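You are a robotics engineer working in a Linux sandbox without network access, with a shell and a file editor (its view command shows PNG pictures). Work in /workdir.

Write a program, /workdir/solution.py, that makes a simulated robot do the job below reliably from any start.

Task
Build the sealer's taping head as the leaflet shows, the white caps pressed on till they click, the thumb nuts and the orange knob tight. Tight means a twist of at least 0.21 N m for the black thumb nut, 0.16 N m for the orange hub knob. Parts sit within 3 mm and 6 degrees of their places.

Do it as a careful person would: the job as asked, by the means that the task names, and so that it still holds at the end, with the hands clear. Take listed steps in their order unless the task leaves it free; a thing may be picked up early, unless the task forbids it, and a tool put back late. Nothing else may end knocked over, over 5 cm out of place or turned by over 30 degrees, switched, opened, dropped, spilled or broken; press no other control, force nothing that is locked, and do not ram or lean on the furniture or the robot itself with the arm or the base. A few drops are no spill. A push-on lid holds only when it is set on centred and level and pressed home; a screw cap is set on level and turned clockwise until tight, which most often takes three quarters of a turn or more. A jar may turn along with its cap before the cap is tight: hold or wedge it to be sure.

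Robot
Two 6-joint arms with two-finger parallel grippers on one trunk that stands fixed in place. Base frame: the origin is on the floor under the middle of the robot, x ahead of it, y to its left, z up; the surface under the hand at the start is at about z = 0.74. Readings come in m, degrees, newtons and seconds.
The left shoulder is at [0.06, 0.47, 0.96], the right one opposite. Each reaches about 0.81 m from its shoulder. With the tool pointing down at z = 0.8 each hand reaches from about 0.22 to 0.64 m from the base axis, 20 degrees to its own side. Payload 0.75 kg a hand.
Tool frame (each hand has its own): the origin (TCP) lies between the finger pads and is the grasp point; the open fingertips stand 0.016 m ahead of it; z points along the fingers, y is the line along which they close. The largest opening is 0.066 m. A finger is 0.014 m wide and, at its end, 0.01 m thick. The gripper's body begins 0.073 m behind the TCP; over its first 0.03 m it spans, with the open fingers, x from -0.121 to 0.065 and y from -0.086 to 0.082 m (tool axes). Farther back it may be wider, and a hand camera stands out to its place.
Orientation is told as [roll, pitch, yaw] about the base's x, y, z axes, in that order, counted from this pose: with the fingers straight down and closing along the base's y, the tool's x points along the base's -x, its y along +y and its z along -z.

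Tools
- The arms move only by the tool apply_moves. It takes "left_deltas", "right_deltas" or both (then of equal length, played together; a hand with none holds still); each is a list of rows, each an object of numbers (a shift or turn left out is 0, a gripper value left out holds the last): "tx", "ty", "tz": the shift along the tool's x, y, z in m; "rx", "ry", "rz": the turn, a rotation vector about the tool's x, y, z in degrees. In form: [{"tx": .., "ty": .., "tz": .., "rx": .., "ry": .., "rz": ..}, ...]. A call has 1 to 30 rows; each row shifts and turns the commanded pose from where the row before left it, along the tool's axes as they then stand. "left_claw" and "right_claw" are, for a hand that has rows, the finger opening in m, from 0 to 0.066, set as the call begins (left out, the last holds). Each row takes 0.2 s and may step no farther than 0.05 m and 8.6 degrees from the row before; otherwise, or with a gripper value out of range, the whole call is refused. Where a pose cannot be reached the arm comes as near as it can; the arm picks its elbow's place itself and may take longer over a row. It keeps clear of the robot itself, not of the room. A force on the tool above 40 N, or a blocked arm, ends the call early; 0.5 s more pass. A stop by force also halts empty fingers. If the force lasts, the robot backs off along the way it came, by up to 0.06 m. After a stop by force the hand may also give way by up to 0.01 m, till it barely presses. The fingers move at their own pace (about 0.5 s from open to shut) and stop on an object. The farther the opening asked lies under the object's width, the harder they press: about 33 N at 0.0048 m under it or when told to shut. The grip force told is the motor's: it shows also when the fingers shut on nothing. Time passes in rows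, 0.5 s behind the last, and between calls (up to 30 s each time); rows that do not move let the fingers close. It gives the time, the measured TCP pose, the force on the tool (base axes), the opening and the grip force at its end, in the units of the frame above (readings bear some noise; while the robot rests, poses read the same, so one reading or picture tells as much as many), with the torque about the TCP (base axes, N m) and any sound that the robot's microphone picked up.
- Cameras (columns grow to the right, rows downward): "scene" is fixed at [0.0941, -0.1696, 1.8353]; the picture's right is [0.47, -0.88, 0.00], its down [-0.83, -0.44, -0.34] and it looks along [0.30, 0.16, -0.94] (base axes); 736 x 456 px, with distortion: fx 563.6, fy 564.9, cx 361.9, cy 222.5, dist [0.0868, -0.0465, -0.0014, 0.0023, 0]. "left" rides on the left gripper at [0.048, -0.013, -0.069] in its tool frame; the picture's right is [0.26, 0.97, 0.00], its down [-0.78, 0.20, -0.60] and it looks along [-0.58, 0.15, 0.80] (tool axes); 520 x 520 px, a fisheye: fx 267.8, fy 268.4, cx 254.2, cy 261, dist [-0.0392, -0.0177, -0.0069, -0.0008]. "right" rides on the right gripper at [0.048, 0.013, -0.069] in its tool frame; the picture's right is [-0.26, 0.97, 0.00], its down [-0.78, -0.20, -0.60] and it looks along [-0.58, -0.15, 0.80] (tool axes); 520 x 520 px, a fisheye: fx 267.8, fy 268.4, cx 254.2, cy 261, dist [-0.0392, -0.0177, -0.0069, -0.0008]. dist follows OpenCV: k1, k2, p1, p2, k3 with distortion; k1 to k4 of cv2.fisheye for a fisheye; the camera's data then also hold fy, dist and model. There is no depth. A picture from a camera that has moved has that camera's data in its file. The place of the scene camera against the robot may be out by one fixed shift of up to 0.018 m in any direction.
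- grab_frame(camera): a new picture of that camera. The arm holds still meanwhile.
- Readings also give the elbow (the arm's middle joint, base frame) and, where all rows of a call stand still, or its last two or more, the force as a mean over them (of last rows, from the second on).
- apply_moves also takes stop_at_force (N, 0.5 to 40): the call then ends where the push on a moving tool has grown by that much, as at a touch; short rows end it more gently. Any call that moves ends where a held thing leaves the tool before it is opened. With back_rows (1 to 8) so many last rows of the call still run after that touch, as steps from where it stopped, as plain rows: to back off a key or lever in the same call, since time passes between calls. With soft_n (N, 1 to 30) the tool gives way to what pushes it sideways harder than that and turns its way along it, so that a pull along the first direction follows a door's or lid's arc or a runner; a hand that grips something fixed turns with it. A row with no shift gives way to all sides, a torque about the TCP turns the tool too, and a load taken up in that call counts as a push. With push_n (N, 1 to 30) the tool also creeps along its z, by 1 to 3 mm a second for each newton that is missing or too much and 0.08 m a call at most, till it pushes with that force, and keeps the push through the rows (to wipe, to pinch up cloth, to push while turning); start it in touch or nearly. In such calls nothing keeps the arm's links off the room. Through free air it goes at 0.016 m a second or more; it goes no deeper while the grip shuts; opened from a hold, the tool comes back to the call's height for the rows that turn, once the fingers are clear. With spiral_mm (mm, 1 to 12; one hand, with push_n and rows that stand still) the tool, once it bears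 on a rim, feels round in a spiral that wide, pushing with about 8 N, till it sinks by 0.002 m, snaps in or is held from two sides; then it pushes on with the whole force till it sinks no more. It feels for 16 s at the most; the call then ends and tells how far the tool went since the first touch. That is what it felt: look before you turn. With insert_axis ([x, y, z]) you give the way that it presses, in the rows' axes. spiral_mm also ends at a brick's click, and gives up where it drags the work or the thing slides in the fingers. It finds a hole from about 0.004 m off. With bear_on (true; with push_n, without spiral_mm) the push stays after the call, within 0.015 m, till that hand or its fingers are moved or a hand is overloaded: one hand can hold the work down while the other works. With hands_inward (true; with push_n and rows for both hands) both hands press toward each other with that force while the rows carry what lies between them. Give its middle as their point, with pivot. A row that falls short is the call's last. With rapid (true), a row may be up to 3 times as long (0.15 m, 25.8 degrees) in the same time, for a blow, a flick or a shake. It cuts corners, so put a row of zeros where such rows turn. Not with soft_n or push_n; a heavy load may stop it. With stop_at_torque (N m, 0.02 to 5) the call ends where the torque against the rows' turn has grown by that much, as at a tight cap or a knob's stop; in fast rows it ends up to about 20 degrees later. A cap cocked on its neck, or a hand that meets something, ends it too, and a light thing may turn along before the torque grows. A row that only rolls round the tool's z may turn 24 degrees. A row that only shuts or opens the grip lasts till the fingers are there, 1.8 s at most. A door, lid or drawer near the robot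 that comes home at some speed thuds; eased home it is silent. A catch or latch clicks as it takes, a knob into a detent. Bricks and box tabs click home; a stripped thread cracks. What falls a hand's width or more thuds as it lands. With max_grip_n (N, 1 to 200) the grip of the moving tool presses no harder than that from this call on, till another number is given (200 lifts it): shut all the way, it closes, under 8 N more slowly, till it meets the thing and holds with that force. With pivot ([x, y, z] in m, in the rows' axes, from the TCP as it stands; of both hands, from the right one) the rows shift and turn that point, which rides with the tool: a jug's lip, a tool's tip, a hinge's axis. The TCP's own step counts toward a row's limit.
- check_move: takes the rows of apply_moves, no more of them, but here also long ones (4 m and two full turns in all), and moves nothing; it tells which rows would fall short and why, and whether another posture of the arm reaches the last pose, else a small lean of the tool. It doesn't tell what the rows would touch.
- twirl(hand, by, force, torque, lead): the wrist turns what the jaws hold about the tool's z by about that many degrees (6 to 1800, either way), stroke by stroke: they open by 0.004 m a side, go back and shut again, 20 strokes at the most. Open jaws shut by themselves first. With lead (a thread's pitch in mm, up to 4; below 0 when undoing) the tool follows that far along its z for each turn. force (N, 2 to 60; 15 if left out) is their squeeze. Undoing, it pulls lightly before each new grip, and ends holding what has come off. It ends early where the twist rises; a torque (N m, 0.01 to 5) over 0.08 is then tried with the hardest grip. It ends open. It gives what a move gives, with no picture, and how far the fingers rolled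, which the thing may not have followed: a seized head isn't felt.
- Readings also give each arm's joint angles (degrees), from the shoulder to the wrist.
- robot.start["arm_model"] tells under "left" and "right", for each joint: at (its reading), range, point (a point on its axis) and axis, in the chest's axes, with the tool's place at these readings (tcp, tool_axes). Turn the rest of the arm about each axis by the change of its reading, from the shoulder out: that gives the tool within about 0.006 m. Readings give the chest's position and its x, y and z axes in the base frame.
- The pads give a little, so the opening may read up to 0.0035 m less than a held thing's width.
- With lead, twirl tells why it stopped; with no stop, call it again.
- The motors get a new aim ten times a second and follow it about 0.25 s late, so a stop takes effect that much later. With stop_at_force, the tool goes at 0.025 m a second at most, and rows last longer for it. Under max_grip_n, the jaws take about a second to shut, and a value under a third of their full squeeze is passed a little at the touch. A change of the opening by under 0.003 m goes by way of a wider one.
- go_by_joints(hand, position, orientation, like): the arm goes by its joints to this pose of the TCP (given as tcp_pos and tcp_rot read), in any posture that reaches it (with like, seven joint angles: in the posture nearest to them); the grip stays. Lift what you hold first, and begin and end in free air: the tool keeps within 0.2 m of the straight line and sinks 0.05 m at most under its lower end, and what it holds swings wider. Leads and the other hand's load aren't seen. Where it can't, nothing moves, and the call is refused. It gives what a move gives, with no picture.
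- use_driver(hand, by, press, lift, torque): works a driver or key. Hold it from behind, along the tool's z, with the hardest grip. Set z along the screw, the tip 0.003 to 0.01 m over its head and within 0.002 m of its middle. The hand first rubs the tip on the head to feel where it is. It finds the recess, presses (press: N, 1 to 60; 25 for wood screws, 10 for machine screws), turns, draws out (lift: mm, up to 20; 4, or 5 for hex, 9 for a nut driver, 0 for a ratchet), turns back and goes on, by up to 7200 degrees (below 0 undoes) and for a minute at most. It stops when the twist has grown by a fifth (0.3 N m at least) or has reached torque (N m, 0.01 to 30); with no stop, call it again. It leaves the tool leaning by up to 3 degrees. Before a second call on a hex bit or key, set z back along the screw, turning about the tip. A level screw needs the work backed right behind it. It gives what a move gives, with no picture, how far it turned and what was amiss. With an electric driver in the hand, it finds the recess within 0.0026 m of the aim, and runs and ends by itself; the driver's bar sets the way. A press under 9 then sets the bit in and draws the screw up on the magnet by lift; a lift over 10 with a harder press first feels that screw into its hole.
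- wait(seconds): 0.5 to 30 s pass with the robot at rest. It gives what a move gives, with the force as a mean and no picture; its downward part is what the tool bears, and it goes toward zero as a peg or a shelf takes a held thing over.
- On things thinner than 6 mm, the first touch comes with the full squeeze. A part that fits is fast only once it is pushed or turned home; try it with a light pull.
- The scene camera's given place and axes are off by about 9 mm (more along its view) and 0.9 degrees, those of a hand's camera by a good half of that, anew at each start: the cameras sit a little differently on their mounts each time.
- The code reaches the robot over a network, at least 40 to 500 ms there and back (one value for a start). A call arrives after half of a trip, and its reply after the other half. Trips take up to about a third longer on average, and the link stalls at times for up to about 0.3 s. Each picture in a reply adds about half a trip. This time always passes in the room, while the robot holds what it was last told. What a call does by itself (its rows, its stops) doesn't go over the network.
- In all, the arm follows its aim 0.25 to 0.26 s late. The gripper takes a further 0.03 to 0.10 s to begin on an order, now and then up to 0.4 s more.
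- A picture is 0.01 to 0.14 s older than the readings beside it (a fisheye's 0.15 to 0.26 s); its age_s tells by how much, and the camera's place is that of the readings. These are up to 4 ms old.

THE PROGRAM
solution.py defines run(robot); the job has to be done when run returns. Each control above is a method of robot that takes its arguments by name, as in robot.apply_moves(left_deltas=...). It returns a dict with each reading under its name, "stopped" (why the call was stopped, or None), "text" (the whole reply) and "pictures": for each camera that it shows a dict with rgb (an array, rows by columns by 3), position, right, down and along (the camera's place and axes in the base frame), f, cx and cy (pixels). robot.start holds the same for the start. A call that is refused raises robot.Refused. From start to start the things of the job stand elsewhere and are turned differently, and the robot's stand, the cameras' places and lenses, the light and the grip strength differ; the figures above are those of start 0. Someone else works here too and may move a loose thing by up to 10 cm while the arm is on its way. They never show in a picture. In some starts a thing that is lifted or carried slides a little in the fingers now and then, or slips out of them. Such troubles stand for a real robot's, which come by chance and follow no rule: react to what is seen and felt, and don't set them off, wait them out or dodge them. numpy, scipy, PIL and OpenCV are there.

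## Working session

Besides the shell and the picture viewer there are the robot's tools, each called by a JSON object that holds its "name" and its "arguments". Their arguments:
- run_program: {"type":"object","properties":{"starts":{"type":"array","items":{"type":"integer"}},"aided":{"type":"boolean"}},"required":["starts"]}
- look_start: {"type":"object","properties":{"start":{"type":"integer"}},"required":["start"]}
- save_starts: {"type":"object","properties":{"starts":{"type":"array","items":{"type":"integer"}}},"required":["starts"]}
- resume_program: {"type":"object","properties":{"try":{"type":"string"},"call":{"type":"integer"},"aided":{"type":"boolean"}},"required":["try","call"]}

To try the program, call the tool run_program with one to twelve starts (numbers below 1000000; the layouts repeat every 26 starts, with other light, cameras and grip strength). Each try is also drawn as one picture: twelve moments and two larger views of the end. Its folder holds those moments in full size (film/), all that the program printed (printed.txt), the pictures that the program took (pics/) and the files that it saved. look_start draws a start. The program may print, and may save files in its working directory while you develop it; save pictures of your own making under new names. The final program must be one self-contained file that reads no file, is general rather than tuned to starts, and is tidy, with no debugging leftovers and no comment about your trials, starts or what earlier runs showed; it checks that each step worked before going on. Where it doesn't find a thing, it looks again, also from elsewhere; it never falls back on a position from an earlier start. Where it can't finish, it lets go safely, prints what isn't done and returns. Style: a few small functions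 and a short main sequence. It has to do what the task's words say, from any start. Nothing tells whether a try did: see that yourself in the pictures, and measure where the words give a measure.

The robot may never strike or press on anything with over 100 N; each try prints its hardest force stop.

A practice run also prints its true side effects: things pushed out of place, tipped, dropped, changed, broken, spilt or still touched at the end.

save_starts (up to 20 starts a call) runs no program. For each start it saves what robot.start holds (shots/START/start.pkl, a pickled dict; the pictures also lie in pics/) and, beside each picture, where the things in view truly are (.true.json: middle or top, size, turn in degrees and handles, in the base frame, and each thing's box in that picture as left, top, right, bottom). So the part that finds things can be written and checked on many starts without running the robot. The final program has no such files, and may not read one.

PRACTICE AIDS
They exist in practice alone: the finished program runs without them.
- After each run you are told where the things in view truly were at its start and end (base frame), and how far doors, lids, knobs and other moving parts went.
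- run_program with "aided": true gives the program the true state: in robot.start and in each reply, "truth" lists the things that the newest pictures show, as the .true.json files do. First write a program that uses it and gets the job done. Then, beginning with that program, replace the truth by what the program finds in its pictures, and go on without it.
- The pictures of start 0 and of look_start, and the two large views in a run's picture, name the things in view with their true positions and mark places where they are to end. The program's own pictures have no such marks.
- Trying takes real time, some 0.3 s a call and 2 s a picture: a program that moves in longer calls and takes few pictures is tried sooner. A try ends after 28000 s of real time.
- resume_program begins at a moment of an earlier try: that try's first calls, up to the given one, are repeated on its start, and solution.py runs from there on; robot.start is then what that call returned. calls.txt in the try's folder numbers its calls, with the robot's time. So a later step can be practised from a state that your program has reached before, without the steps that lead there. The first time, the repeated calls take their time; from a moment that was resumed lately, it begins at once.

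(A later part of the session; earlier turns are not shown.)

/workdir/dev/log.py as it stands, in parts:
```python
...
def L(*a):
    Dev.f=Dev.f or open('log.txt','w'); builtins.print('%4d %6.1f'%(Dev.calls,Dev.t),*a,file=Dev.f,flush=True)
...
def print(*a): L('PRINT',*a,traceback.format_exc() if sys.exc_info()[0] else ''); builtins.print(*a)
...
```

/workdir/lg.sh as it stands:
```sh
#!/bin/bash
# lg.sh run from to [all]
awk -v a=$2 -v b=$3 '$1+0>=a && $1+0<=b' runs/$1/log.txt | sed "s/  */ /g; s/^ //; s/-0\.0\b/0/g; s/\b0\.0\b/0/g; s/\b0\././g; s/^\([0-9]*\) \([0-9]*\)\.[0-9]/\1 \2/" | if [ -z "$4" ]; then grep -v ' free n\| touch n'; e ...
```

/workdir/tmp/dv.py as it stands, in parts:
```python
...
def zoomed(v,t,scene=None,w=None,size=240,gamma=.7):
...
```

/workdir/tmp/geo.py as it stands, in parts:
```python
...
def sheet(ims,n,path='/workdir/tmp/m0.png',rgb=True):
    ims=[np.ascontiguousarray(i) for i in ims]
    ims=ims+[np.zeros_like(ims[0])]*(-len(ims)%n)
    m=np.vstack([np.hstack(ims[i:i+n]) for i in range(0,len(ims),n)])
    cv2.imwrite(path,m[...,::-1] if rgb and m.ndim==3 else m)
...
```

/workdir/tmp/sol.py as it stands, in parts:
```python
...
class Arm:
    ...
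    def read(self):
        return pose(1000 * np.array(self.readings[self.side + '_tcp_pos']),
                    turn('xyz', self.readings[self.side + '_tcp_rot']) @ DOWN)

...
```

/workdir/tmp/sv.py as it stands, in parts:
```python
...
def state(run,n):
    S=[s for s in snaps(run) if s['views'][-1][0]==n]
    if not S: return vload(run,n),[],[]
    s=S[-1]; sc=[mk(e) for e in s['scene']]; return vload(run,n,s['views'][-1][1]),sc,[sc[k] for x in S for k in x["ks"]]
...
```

```bash
cd /workdir; W=170 ./lg.sh 017_start64 634 650 all | sed 's/ T\[[^]]*\]//' | head -40; W=170 ./lg.sh 017_start74 657 690 all | sed 's/ T\[[^]]*\]//' | grep -v "free n\|cam v"| head -34; cat tmp/sv.py
```

```text
634 1681 fit tube v634 moved [.5 0 2.5][-.1 -1.3 -.4] sup .34/93 at [392.5 -35.2 886.1] 
634 1681 cam v634 moved [.9 .1 0][.05 .12 .02] sup .54/536
635 1684 r free n4 to [390.2 -38.6 839.7] miss [2.3 .5 .4][0 -.3 0] F[.9 1.1 3.4]
636 1684 fit tube v636 moved [.6 -1.1 3.8][1.7 13.1 3.7] sup .46/116 at [390.7 -30.6 868.1] 
636 1684 cam v636 moved [-.2 0 .1][.01 .00 .07] sup .51/539
637 1690 r free n14 to [390.2 -38.6 839.7] miss [-1.2 -1.7 -1.5][-.3 .3 -.2] F[-6.8 -8.6 -.7]
638 1690 fit tube v638 moved [.3 0 -.1][-.1 1.4 -.1] sup .47/103 at [388.0 -39.3 868.0] 
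638 1690 cam v638 moved [.6 -.3 .2][.09 .19 -.04] sup .53/535
639 1693 r free n2 to [390.2 -38.6 839.7] miss [-.7 -1.3 -1.3][0 0 .3] F[-6.2 -7.8 .1]
640 1693 fit tube v640 moved [0 0 0][-.1 .1 -.2] sup .46/103 at [388.2 -39.9 867.9] 
640 1693 cam v640 moved [.3 .1 .1][.04 .15 .03] sup .54/536
641 1695 r touch n2 to [390.2 -38.6 831.7] miss [.5 -.2 -.9][-.1 -.2 0] F[2.0 .9 3.1]
641 1695 SLIP_ON 3 [.5 -.2 74.8]
641 1695 lined .8 [.5 -.2 -.9]
642 1697 r touch n4 to [390.7 -38.8 821.7] miss [-.5 1.1 .3][.2 -.1 0] F[1.3 1.7 3.6]
642 1697 -> True [0 .9 66.0] F[1.3 1.7 3.6]
642 1697 LOWER
643 1699 r touch n4 to [390.2 -37.7 806.0] miss [1.9 -2.4 .5][-.2 -.2 0] F[-.7 -4.7 6.0]
644 1701 r touch n4 to [392.1 -40.1 790.4] miss [2.6 -2.3 3.4][0 -.2 .2] F[1.2 -5.8 8.9]
645 1703 r touch n4 to [394.7 -42.4 777.8] miss [2.6 -2.3 6.8][0 -.5 .2] F[-1.1 -12.5 17.2]
646 1705 r touch n4 to [397.3 -44.7 768.6] miss [.9 .8 15.8][.6 -.6 .6] F[-7.1 -20.3 28.0]
647 1709 call push_n=8 spiral_mm=3 gap 14.1 grip 20.3 F[1.1 1.0 4.5] the right tool went since the first touch: [-.0049, -.0024, -.0121] | stopped in row 
647 1709 . []
649 1712 r touch n4 to [394.0 -46.9 757.0] miss [1.4 3.1 12.9][.9 -.4 .2] F[-5.6 -8.6 18.6]
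650 1714 r touch n3 to [395.4 -43.8 755.0] miss [.9 3.0 13.1][.7 -.5 .3] F[-5.2 -8.4 17.7]
650 1714 lowered [6.0 -2.2 12.1] for 0 F[-5.2 -8.4 17.7]
659 1677 fit tube v659 moved [-.2 -1.0 2.0][0 -.8 -.1] sup .37/129 at [395.7 64.0 889.3] 
661 1681 fit tube v661 moved [.4 -.6 3.3][.8 14.4 1.7] sup .51/119 at [393.9 67.4 862.8] 
663 1686 fit tube v663 moved [0 -.1 -.3][0 -.5 0] sup .50/119 at [396.5 61.0 871.0] 
664 1689 r touch n3 to [392.1 62.0 831.7] miss [-.3 -1.7 -1.2][-.3 .2 -.2] F[2.1 2.4 3.7]
664 1689 SLIP_ON 3 [-.3 -1.7 74.5]
665 1691 lined .8 [-.2 -.4 -2.0]
666 1693 r touch n3 to [391.9 61.6 821.7] miss [-.3 -.6 -1.9][0 0 0] F[-.3 .2 3.1]
666 1693 -> True [-.5 -1.1 63.8] F[-.3 .2 3.1]
666 1693 LOWER
667 1695 r touch n4 to [391.6 60.9 803.8] miss [-.4 -.7 -1.3][.1 -.1 .1] F[2.9 2.0 3.3]
668 1697 r touch n4 to [391.2 60.3 786.5] miss [4.9 -3.6 -.8][-.4 -.3 0] F[1.3 -4.8 5.5]
669 1699 r touch n4 to [396.1 56.7 769.7] miss [2.0 .3 12.8][.5 -.5 .2] F[-6.9 -17.3 19.8]
670 1701 r touch n4 to [398.1 57.0 766.5] miss [.7 .5 16.0][.3 -.6 1.0] F[-5.4 -18.0 25.8]
671 1710 call push_n=8 spiral_mm=3 gap 14.8 grip 33.5 F[-.8 -.2 1.6] the right tool went since the first touch: [-.0069, -.0032, -.0098] | stopped in row
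671 1710 . []
673 1713 r touch n4 to [392.4 54.8 757.4] miss [1.9 .8 15.6][.5 -.3 -.2] F[-9.7 -17.5 21.6]
673 1713 lowered [2.1 -6.4 17.0] for 0 F[-9.7 -17.5 21.6]
674 1716 EXAMINE
678 1728 fit tube v678 moved [0 .1 .2][.1 -.4 0] sup .18/127 at [392.0 61.9 786.0] 
682 1738 fit tube v682 moved [.4 -1.1 1.6][4.2 1.0 0] sup .14/74 at [395.4 61.0 787.3] 
682 1738 DONE tube
682 1738 MOVE cover(351 539 770 t10 s0.60) left cost .1 open 40 tilt -10>0 tcp [8.0 0 24.0] final [431.1 50.0 816.0]
686 1754 fit cover v686 moved [0 -.5 .2][.3 .1 .1] sup .57/405 at [351.3 538.9 770.6] 
688 1757 fit cover v688 moved [0 -.1 .1][0 .1 0] sup .54/383 at [351.3 538.8 770.8] 
689 1760 l touch n3 to [345.0 538.5 806.6] miss [-.2 -.4 0][-.1 -.1 -.1] F[2.1 .5 4.9]
690 1762 l touch n3 to [344.8 539.0 792.9] miss [-1.1 .2 -.7][.1 .4 .2] F[1.3 .3 3.8]
from dv import *
def snaps(run):
    f=open(f'/workdir/runs/{run}/snaps.pkl','rb'); o=[]
    while True:
        try: o.append(pickle.load(f))
        except EOFError: return o
def vload(run,n,T=None):
    d=pickle.load(open(f'/workdir/runs/{run}/v{n:04d}.pkl','rb')); p=dict(d['pic']); p['rgb']=cv2.imdecode(p['rgb'],1); v=View(p,d['gain']); v.T=d['T']; v.n=n; v.q=d['q']; v.mount=d['mount']; v.gap=d['gap']; v.side=d['side']
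    blank_hand(v,v.T@inv(d['mount']),d['gap'])
    if T is not None: v.T=T
    return v
def mk(e):
    t=Thing(e[0],e[1])
    if len(e)>2: t.loose=e[2]
    if len(e)>3: t.level=e[3]
    return t
def state(run,n):
    S=[s for s in snaps(run) if s['views'][-1][0]==n]
    if not S: return vload(run,n),[],[]
    s=S[-1]; sc=[mk(e) for e in s['scene']]; return vload(run,n,s['views'][-1][1]),sc,[sc[k] for x in S for k in x["ks"]]
if __name__=='__main__':
    ims=[]; run=sys.argv[1]; k=float(sys.argv[2])
    for a in sys.argv[3:]:
        if 'start' in a: run=a; continue
        v,sc,th=state(run,int(a.rstrip('r'))); im=overlay(v,[] if a[-1]=='r' else th,sc,k,False).copy(); cv2.putText(im,a,(5,20),0,.6,(255,255,0),2); ims.append(im)
    import os; os.system('rm -f /workdir/tmp/m0.png'); sheet(ims,min(len(ims),int(1600/(520*k))))
```

```bash
cd /workdir/tmp; cat > zv.py <<'E'
"""zv.py RUN width n... : crops round the fitted things (n + 'r': raw)"""
from sv import *
ims=[]; run=sys.argv[1]; w=float(sys.argv[2])
for a in sys.argv[3:]:
    if 'start' in a: run=a; continue
    v,sc,th=state(run,int(a.rstrip('r'))); t=[x for x in th if x.kind not in('plate',)][0]
    im=zoomed(v,t,None if a[-1]=='r' else sc,w,400).copy(); cv2.putText(im,a,(5,20),0,.6,(255,255,0),2); ims.append(im)
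import os; os.system('rm -f /workdir/tmp/m0.png'); sheet(ims,min(len(ims),4))
E
python3 zv.py 017_start64 200 634r 634 636r 636 017_start74 659r 659 661r 661
```

```text
(no output)
```

View /workdir/tmp/m0.png

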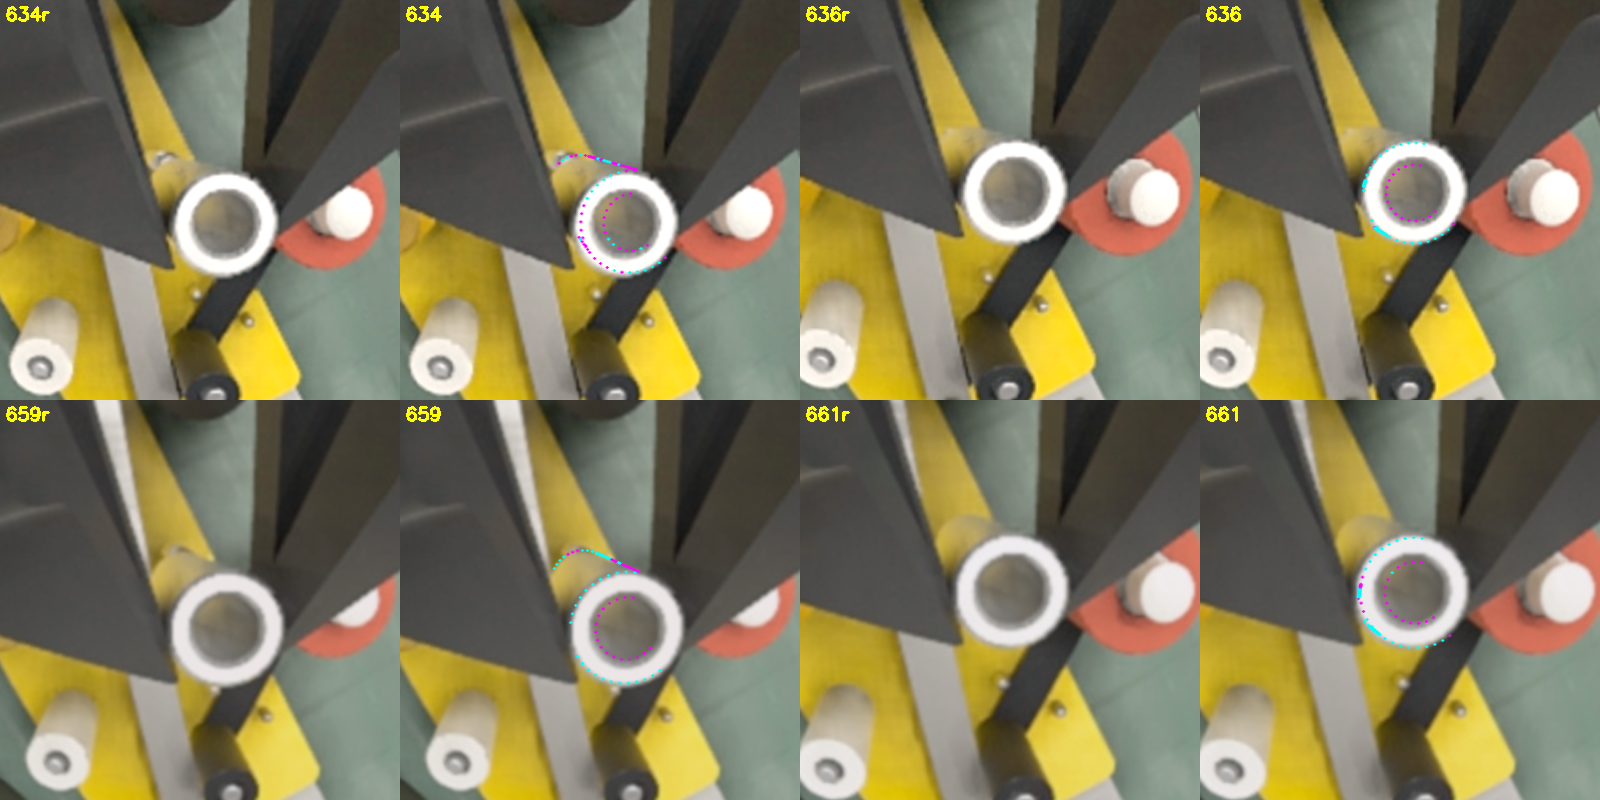

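```bash
cd /workdir; cat > tmp/t43.py <<'E'
import glob,re,sys,collections
D=collections.defaultdict(list); G=collections.defaultdict(list)
for d in sorted(glob.glob('/workdir/runs/%s_*'%sys.argv[1])):
    s=d.split('start')[1]; L=open(d+'/log.txt').read().split('\n'); mode=None
    for i,l in enumerate(L):
        w=l.split()
        if len(w)>2 and w[2] in('MOVE','AIM_AT','EXAMINE','PUT_DOWN','CENTRE_SWINGS'): mode=w[2]
        if len(w)>3 and w[2]=='MOVE': kind=re.search(r'MOVE ([a-z ]*)\(',l).group(1); tl=re.search(r'tilt (\S*)',l); tl=tl and tl.group(1)
        m=re.search(r' (DONE|NOT ON|ON) ([a-z ]*)$',l)
        if m:
            for p in L[i-1::-1]:
                if 'fit '+m.group(2)+' v' in p:
                    D[m.group(2)].append(re.search(r'sup (\S*)/',p).group(1)[1:]+('' if m.group(1)!='NOT ON' else 'N')); break
        m=re.search(r'fit ([a-z ]*) v(\d+) moved \[([^\]]*)\]\[([^\]]*)\] sup (\S*)',l)
        if m and mode in('AIM_AT','PUT_DOWN') and m.group(1)==kind and float(l.split('at [')[1].split()[2].rstrip(']'))>795+0*1 and ('arm' not in kind or 'yaw' in l):
            t=[float(x) for x in m.group(3).split()]; r=[float(x) for x in m.group(4).split()]
            if max(map(abs,t))>3 or max(map(abs,r[:2]))>3.5 or float(m.group(5).split('/')[0])<.25: G[kind].append('%s:%s(%s) [%s][%s] %s'%(s,m.group(2),tl,m.group(3),m.group(4),m.group(5)))
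for k,v in D.items(): print(k,' '.join(sorted(v)))
for k,v in G.items(): print('GRIP',k,' | '.join(v).replace('-0.0','0').replace('0.','.'))
E
python3 tmp/t43.py 017
```

```text
black arm .37 .39 .39 .40 .41 .41 .42 .42 .43
blue arm .03N .41 .41 .42 .42 .44 .45 .45 .45 .46N .47
link .41 .42 .44 .45 .45 .46 .47 .53 .73N
red roller .74 .75 .75 .76 .76 .76 .76 .77
black roller .70 .70 .72 .73 .73 .73 .74 .76
cap .47 .50 .51 .51 .51 .51 .51 .51 .52 .52 .52 .52 .52 .52 .52 .52 .53 .53 .54 .54 .54 .54 .54 .55 .55 .56 .56 .56
white roller .03N .04N .47 .53 .53 .54 .56 .56 .60 .62 .64 .64 .66 .70 .75
brass roller .34 .34 .35 .35 .36 .36 .38
tube .14 .17 .45 .48 .49 .49 .49 .50 .50 .50 .50 .51 .51 .52 .53 .53 .53 .54
cover .34 .54 .57 .58 .58 .60
nut .40 .43 .43 .44 .44 .44 .44 .44 .45 .46 .46 .47 .47 .47 .48 .48 .48 .50 .51 .51 .51 .52 .52 .52 .52 .52 .52 .52 .53 .53 .53 .54 .54 .54 .54 .55 .56 .56
hub .32 .33 .33 .34 .34 .36
roll .46 .48 .48 .52 .54
knob .33 .36 .38 .40 .48 .50 .52 .53 .54 .54
GRIP roll 57:1001(50>50) [-1.8 .7 1.4][1.1 -.8 1.0] .21/212 | 57:1003(50>50) [-.1 .3 .3][.2 .4 -.2] .24/215 | 58:1445(50>50) [-1.8 -.1 .7][-1.0 -.3 .4] .19/119 | 59:1170(30>30) [-3.7 -1.2 1.8][-.5 .0 -1.5] .32/174
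GRIP nut 58:913(45>-45) [.3 -.4 .9][0 -5.1 -.6] .32/98 | 59:781(-10>-10) [-.2 0 .1][.0 1.3 .0] .22/101 | 64:870(-0>0) [-3.9 .3 -1.1][0 .2 0] .34/102 | 76:822(0>0) [.9 .3 2.1][.0 5.0 0] .34/83
GRIP knob 58:1473(45>45) [-.1 -.1 -1.1][-.1 -1.0 -.5] .23/219 | 58:1475(45>45) [.2 0 -.6][-.2 .1 -.4] .22/219 | 74:1207(45>45) [-.3 -.3 -.1][.0 -.4 -.2] .20/208 | 74:1209(45>45) [-.1 0 .1][0 -.6 .1] .19/210
GRIP cover 59:731(1>5) [-.8 -.3 5.2][-.2 -.9 -2.0] .56/247
GRIP blue arm 64:128(-45>-45) [1.0 .5 1.0][0 4.6 .7] .29/244 | 64:130(-45>-45) [.9 -.2 .7][.8 4.6 -.6] .34/249 | 64:134(-45>-45) [-1.0 -.5 -.2][.8 -4.1 2.9] .35/225 | 74:115(-20>-20) [-3.2 .3 -.4][-.2 -1.4 -1.7] .49/213 | 74:135(-20>-20) [-1.9 -.4 -2.0][.2 -12.3 -.2] .38/255
GRIP tube 64:636(-40>-40) [.6 -1.1 3.8][1.7 13.1 3.7] .46/116 | 74:661(-40>-40) [.4 -.6 3.3][.8 14.4 1.7] .51/119
GRIP white roller 69:585(45>-45) [1.4 -1.5 3.9][.9 14.3 1.4] .62/121 | 69:628(45>-45) [1.3 -.5 3.1][.3 15.6 .2] .60/110
GRIP black roller 76:279(0>0) [-.2 .5 3.2][.4 -1.0 0] .69/170
GRIP hub 76:1102(20>20) [-3.6 .3 1.4][.2 -.4 1.4] .34/284
```

```bash
cd /workdir; W=150 ./lg.sh 017_start57 351 400 all | sed 's/ T\[[^]]*\]//; s/moved //; s/ at \[[^]]*\]//' | grep -v "cam v\|free n" | head -50;  for s in 57 59 74; do echo; grep -A200 "CENTRE_SWINGS" runs/017_start$s/log.txt | grep "fit b.* arm\|CENTRE\|claw=0.0 " | sed -E 's/.*fit (bla|blu).* sup 0?([^ ]*) .*yaw (.*)/\1 \3/; s/.*gap ([0-9.]*) grip.*/PINCH \1/; s/.*CENTRE_SWINGS/\nCS/' | tr '\n' ' ' | sed 's/CS/\nCS/g' | cut -c1-420; done
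```

```text
351 955 fit black arm v351 [.2 -.2 0][0 0 0] sup .47/348 yaw -154.5
351 955 fit blue arm v351 [.5 .2 0][0 0 2.7] sup .53/407 yaw 155.1
351 955 fit cap v351 [.3 .1 .4][-.5 .6 0] sup .51/80 
351 955 DONE cap
351 955 CENTRE_SWINGS
355 964 fit black arm v355 [-.2 .1 0][0 0 0] sup .51/432 yaw -154.6
355 964 fit blue arm v355 [0 -.2 0][0 0 0] sup .51/464 yaw 155.1
355 964 REACH_FOR
359 974 r touch n3 to [341.9 -103.6 844.7] miss [0 -.3 .2][0 0 .1] F[1.8 2.5 3.6]
360 976 r touch n3 to [342.1 -103.7 832.5] miss [.5 -.3 .3][0 .2 -.1] F[.9 1.8 3.7]
361 978 call right_claw=0 max_grip_n=200 gap 17.0 grip 26.0 F[-3.0 -2.4 4.7] 
367 991 fit black arm v367 [0 -.2 0][0 0 .6] sup .50/437 yaw -154.0
367 991 fit blue arm v367 [.2 .2 0][0 0 -6.6] sup .48/460 yaw 141.3
367 991 REACH_FOR
371 1002 r touch n3 to [341.4 -104.5 844.1] miss [-.5 -.3 -.7][0 -.1 .2] F[2.9 1.8 4.4]
372 1004 r touch n3 to [341.7 -104.1 832.5] miss [-.8 1.1 -.7][0 .1 .3] F[2.0 1.8 4.5]
374 1007 call right_claw=0 max_grip_n=200 gap 17.3 grip 26.3 F[1.2 3.8 3.7] 
381 1022 fit black arm v381 [-.1 0 0][0 0 0] sup .51/434 yaw -153.9
381 1022 fit blue arm v381 [.4 .3 0][0 0 7.3] sup .45/525 yaw 155.2
381 1022 REACH_FOR
386 1035 r touch n3 to [341.6 -103.8 844.8] miss [1.5 .1 .7][.2 -.1 0] F[.2 1.4 3.6]
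387 1037 r touch n3 to [342.1 -103.7 832.5] miss [1.4 .5 1.3][.2 -.1 -.1] F[2.5 1.9 4.0]
390 1042 call right_claw=0 max_grip_n=200 gap 16.7 grip 25.7 F[-2.3 -3.1 2.8] 
396 1055 fit black arm v396 [0 -.1 0][0 0 .2] sup .51/436 yaw -153.7
396 1055 fit blue arm v396 [.5 .2 0][0 0 -6.7] sup .49/461 yaw 141.2
396 1055 REACH_FOR
400 1066 r touch n3 to [341.4 -104.4 844.2] miss [.6 .2 1.0][0 .1 -.2] F[2.3 2.7 4.8]

 
CS bla -147.9 blu 152.5 PINCH 8.8 bla -147.9 blu 148.6  138  357.9 CENTRED 0.2 0.7 PINCH 17.1 bla -148.0 blu 148.6 bla -148.0 blu 148.7 bla -150.6 blu 150.7 PINCH 16.8 PINCH 45.9 bla -150.6 bla -150.7 blu 151.4 bla -151.2 blu 150.7 PINCH 47.6 bla -150.8 blu 150.4 bla -150.8 blu 150.3 bla -151.2 blu 152.1 PINCH 17.3 bla -151.2 blu 152.2 bla -151.3 blu 152.2  
CS bla -154.6 blu 155.1 PINCH 17.0 bla -154.0 blu 141.3 PINCH 17.3 bla -153.9 blu 155.2 PINCH 16.7 bla -153.7 blu 141.2 PINCH 17.1 bla -153.7 blu 154.4 PINCH 16.6 bla -153.5 blu 141.4 PINCH 16.9 bla -153.3 blu 153.4 PINCH 17.0  439 1153.9 NOT CENTRED -5.1 -0.0 PINCH 22.8 PINCH 27.3 PINCH 23.1  
CS bla -153.9 blu 142.5 PINCH 16.8 bla -141.5 blu 148.2 PINCH 16.6 bla -153.9 blu 148.2 PINCH 16.7 bla -141.7 blu 148.3 PINCH 16.9 bla -154.0 blu 148.3 PINCH 16.8 bla -141.8 blu 148.4 PINCH 17.0 bla -153.8 blu 148.4 PINCH 16.6 1275 3454.2 NOT CENTRED 0.0 0.5 

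 
CS bla -147.7 blu 148.3  135  361.5 CENTRED 0.2 0.2 PINCH 16.7 bla -147.9 blu 148.3 bla -147.9 blu 148.3 bla -150.2 blu 148.4 PINCH 47.6 bla -150.5 blu 148.4 bla -150.5 blu 148.3 bla -149.8 blu 148.3 bla -149.7 blu 148.4 bla -147.2 blu 148.4 bla -147.2 blu 148.4 PINCH 47.0 bla -147.3 blu 148.4 bla -147.4 blu 147.0  
CS bla -154.6 blu 150.1 PINCH 17.0 bla -140.7 blu 150.1 PINCH 16.8 bla -154.1 blu 150.2 PINCH 17.0 bla -140.8 blu 150.1 PINCH 16.9 bla -154.3 blu 150.0 PINCH 16.4 bla -140.9 blu 150.1 PINCH 17.0 bla -154.7 blu 150.1 PINCH 16.9  538 1394.5 NOT CENTRED 0.0 2.1 PINCH 22.7 PINCH 27.3 PINCH 21.6  
CS bla -143.3 blu 150.0 PINCH 16.6 bla -152.8 blu 149.9 PINCH 17.1 bla -143.1 blu 150.1 PINCH 17.2 bla -152.8 blu 150.1 PINCH 16.9 bla -143.3 blu 150.2 PINCH 16.7 bla -152.5 blu 150.3 PINCH 16.9 bla -143.5 blu 150.2 PINCH 16.8 1492 3986.2 NOT CENTRED 0.0 2.2 

 
CS bla -147.2 blu 148.1  202  527.4 CENTRED 0.9 0.2 PINCH 17.0 bla -147.6 blu 148.1 bla -147.7 blu 148.1 bla -147.5 blu 147.8 PINCH 47.0 bla -147.9 blu 136.4 bla -147.8 blu 136.4 bla -147.6 blu 148.1 PINCH 47.3 bla -147.6 blu 147.8 bla -147.6 blu 147.7 bla -147.4 blu 146.6 PINCH 16.7 bla -147.3 blu 146.2 bla -147.0 blu 146.3 bla -146.8 blu 146.6  
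CS bla -143.1 blu 141.6 PINCH 17.1 bla -143.7 blu 154.7 PINCH 16.9 bla -143.8 blu 141.6 PINCH 17.0 bla -143.8 blu 154.8 PINCH 16.8 bla -143.8 blu 141.7 PINCH 17.0 bla -143.8 blu 154.4 PINCH 17.2 bla -143.8 blu 142.4 PINCH 17.1  485 1229.4 NOT CENTRED 4.3 -0.0 PINCH 21.9 PINCH 27.4 PINCH 22.1  
CS bla -146.4 blu 154.8 PINCH 17.1 bla -146.4 blu 141.9 PINCH 16.8 bla -146.3 blu 154.4 PINCH 16.7 bla -146.3 blu 142.0 PINCH 16.8 bla -146.3 blu 154.9 PINCH 16.9 bla -146.2 blu 141.9 PINCH 16.9 bla -146.2 blu 155.1 PINCH 17.0 1474 3948.9 NOT CENTRED 1.8 -0.0 
```

```bash
cd /workdir; f(){ W=150 ./lg.sh $1 $2 $3 all | sed 's/ T\[[^]]*\]//; s/moved //' | grep -v "cam v"; echo; }; f 017_start74 712 717;  f 017_start74 972 975; f 017_start74 991 994; f 017_start74 1009 1016; f 017_start64 831 835
```

```text
713 1823 l free n25 to [312.7 47.6 844.1] miss [.9 .7 .8][-.1 0 .4] F[.8 -1.7 4.3]
714 1823 fit nut v714 [-.4 -.2 .2][0 0 0] sup .40/103 at [314.5 47.4 748.0] 
715 1827 l free n4 to [312.3 47.4 786.3] miss [1.3 -.4 .8][-.1 -.1 .2] F[.7 -.9 3.7]
716 1827 fit nut v716 [-.2 0 .3][0 0 0] sup .27/105 at [314.3 47.4 748.3] 
717 1829 l touch n3 to [312.9 47.2 775.2] miss [-1.5 -4.0 8.7][-1.0 -.5 -.2] F[-5.0 6.6 14.2]
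717 1829 MISHAP something is in the way of the fingers at the nut < pick < carry_out < fit_part < run < <module>
717 1829 RECOVER
717 1829 SEARCH_NEAR

972 2587 fit nut v972 [-.1 1.2 -.1][0 0 0] sup .37/103 at [314.6 47.7 747.9] 
973 2590 l free n4 to [312.4 47.7 786.2] miss [-.5 -.6 -.8][0 .2 -.1] F[.1 -2.9 4.5]
974 2590 fit nut v974 [-.1 -.1 .4][0 0 0] sup .30/107 at [314.5 47.6 748.4] 
975 2593 l touch n3 to [312.1 47.4 774.5] miss [-1.1 -3.8 9.3][-.9 -.3 0] F[-5.8 3.0 14.9]
975 2593 MISHAP something is in the way of the fingers at the nut < pick < carry_out < fit_part < run < <module>
975 2593 RECOVER
975 2593 SEARCH_NEAR

991 2642 fit nut v991 [.2 -.1 0][0 0 0] sup .36/102 at [315.0 46.6 748.1] 
992 2645 r free n4 to [312.7 46.6 786.3] miss [-.1 -.2 -.5][.3 .1 .1] F[-2.4 -1.7 3.5]
993 2645 fit nut v993 [-.3 .2 .8][0 0 0] sup .24/102 at [314.7 46.9 748.9] 
994 2648 r touch n3 to [312.5 46.7 774.9] miss [0 2.4 10.2][.4 -.8 .4] F[-2.4 -8.2 12.6]
994 2648 MISHAP something is in the way of the fingers at the nut < pick < carry_out < fit_part < run < <module>
994 2648 RECOVER
994 2648 SEARCH_NEAR

1009 2699 l free n4 to [314.2 50.1 784.7] miss [-1.5 -.3 -2.1][.2 .2 -.3] F[-1.4 2.4 4.4]
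1010 2699 fit nut v1010 [0 -.2 .4][0 0 0] sup .27/101 at [314.2 46.8 748.5] 
1011 2702 l touch n2 to [313.5 49.9 775.1] miss [-.2 .4 .2][.2 .1 -.2] F[-.5 .2 3.6]
1012 2704 l touch n2 to [314.3 50.0 767.5] miss [.8 -.7 2.3][-.3 -.2 .4] F[-1.4 -1.7 6.5]
1013 2705 call left_claw=0 max_grip_n=200 gap 26.7 grip 32.8 F[2.1 -5.6 5.9] 
1013 2705 AIM_AT
1015 2713 l free n24 to [392.1 62.0 853.7] miss [.8 .2 -.4][.1 0 -.1] F[-5.3 6.0 -.4]
1016 2713 fit nut v1016 [-1.6 .2 0][.1 1.6 0] sup .33/101 at [394.3 62.5 861.0] 

831 2261 fit nut v831 [.1 0 .2][0 0 0] sup .57/101 at [500.2 -450.0 758.2] 
832 2264 r free n3 to [501.2 -448.3 794.4] miss [2.3 .3 -2.8][.1 -1.0 -.1] F[2.9 -.9 3.7]
833 2264 fit nut v833 [0 0 .1][0 0 0] sup .47/101 at [500.2 -450.0 758.4] 
834 2266 r free n1 to [501.2 -448.3 792.5] miss [-.9 .2 -1.2][0 .1 .2] F[-7.0 -.8 1.5]
835 2268 r touch n3 to [500.8 -448.2 781.0] miss [2.9 0 3.4][0 -.8 .2] F[-2.1 -.4 12.6]
835 2268 MISHAP something is in the way of the fingers at the nut < pick < carry_out < fit_part < run < <module>
835 2268 RECOVER
835 2268 SEARCH_NEAR
```

```bash
cd /workdir; ls; wc -c src/*; ls runs | tail -30; free -m
```

```text
build.py
dev
ex1.py
ex2.py
ex3.py
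ex4.py
lg.sh
lib0.py
ov.sh
pics
runs
shots
so.sh
solution.py
src
start0
tmp
  9058 src/a_base.py
  3442 src/b_parts.py
 11650 src/c_view.py
  2789 src/d_hand.py
  4727 src/e_kinematics.py
 13377 src/f_find.py
 16600 src/g_plan.py
 12296 src/h_arm.py
 10780 src/i_bench.py
 11761 src/j_skills.py
  4549 src/k_main.py
101029 total
013_start3
014_start2
015_start13
015_start14
015_start16
015_start17
015_start2
015_start22
015_start5
015_start6
016_start13
016_start14
016_start16
016_start17
016_start2
016_start22
016_start5
016_start6
017_start52
017_start55
017_start57
017_start58
017_start59
017_start61
017_start64
017_start66
017_start69
017_start72
017_start74
017_start76
               total        used        free      shared  buff/cache   available
Mem:            3987         391        3483          13         378        3595
Swap:              0           0           0
```

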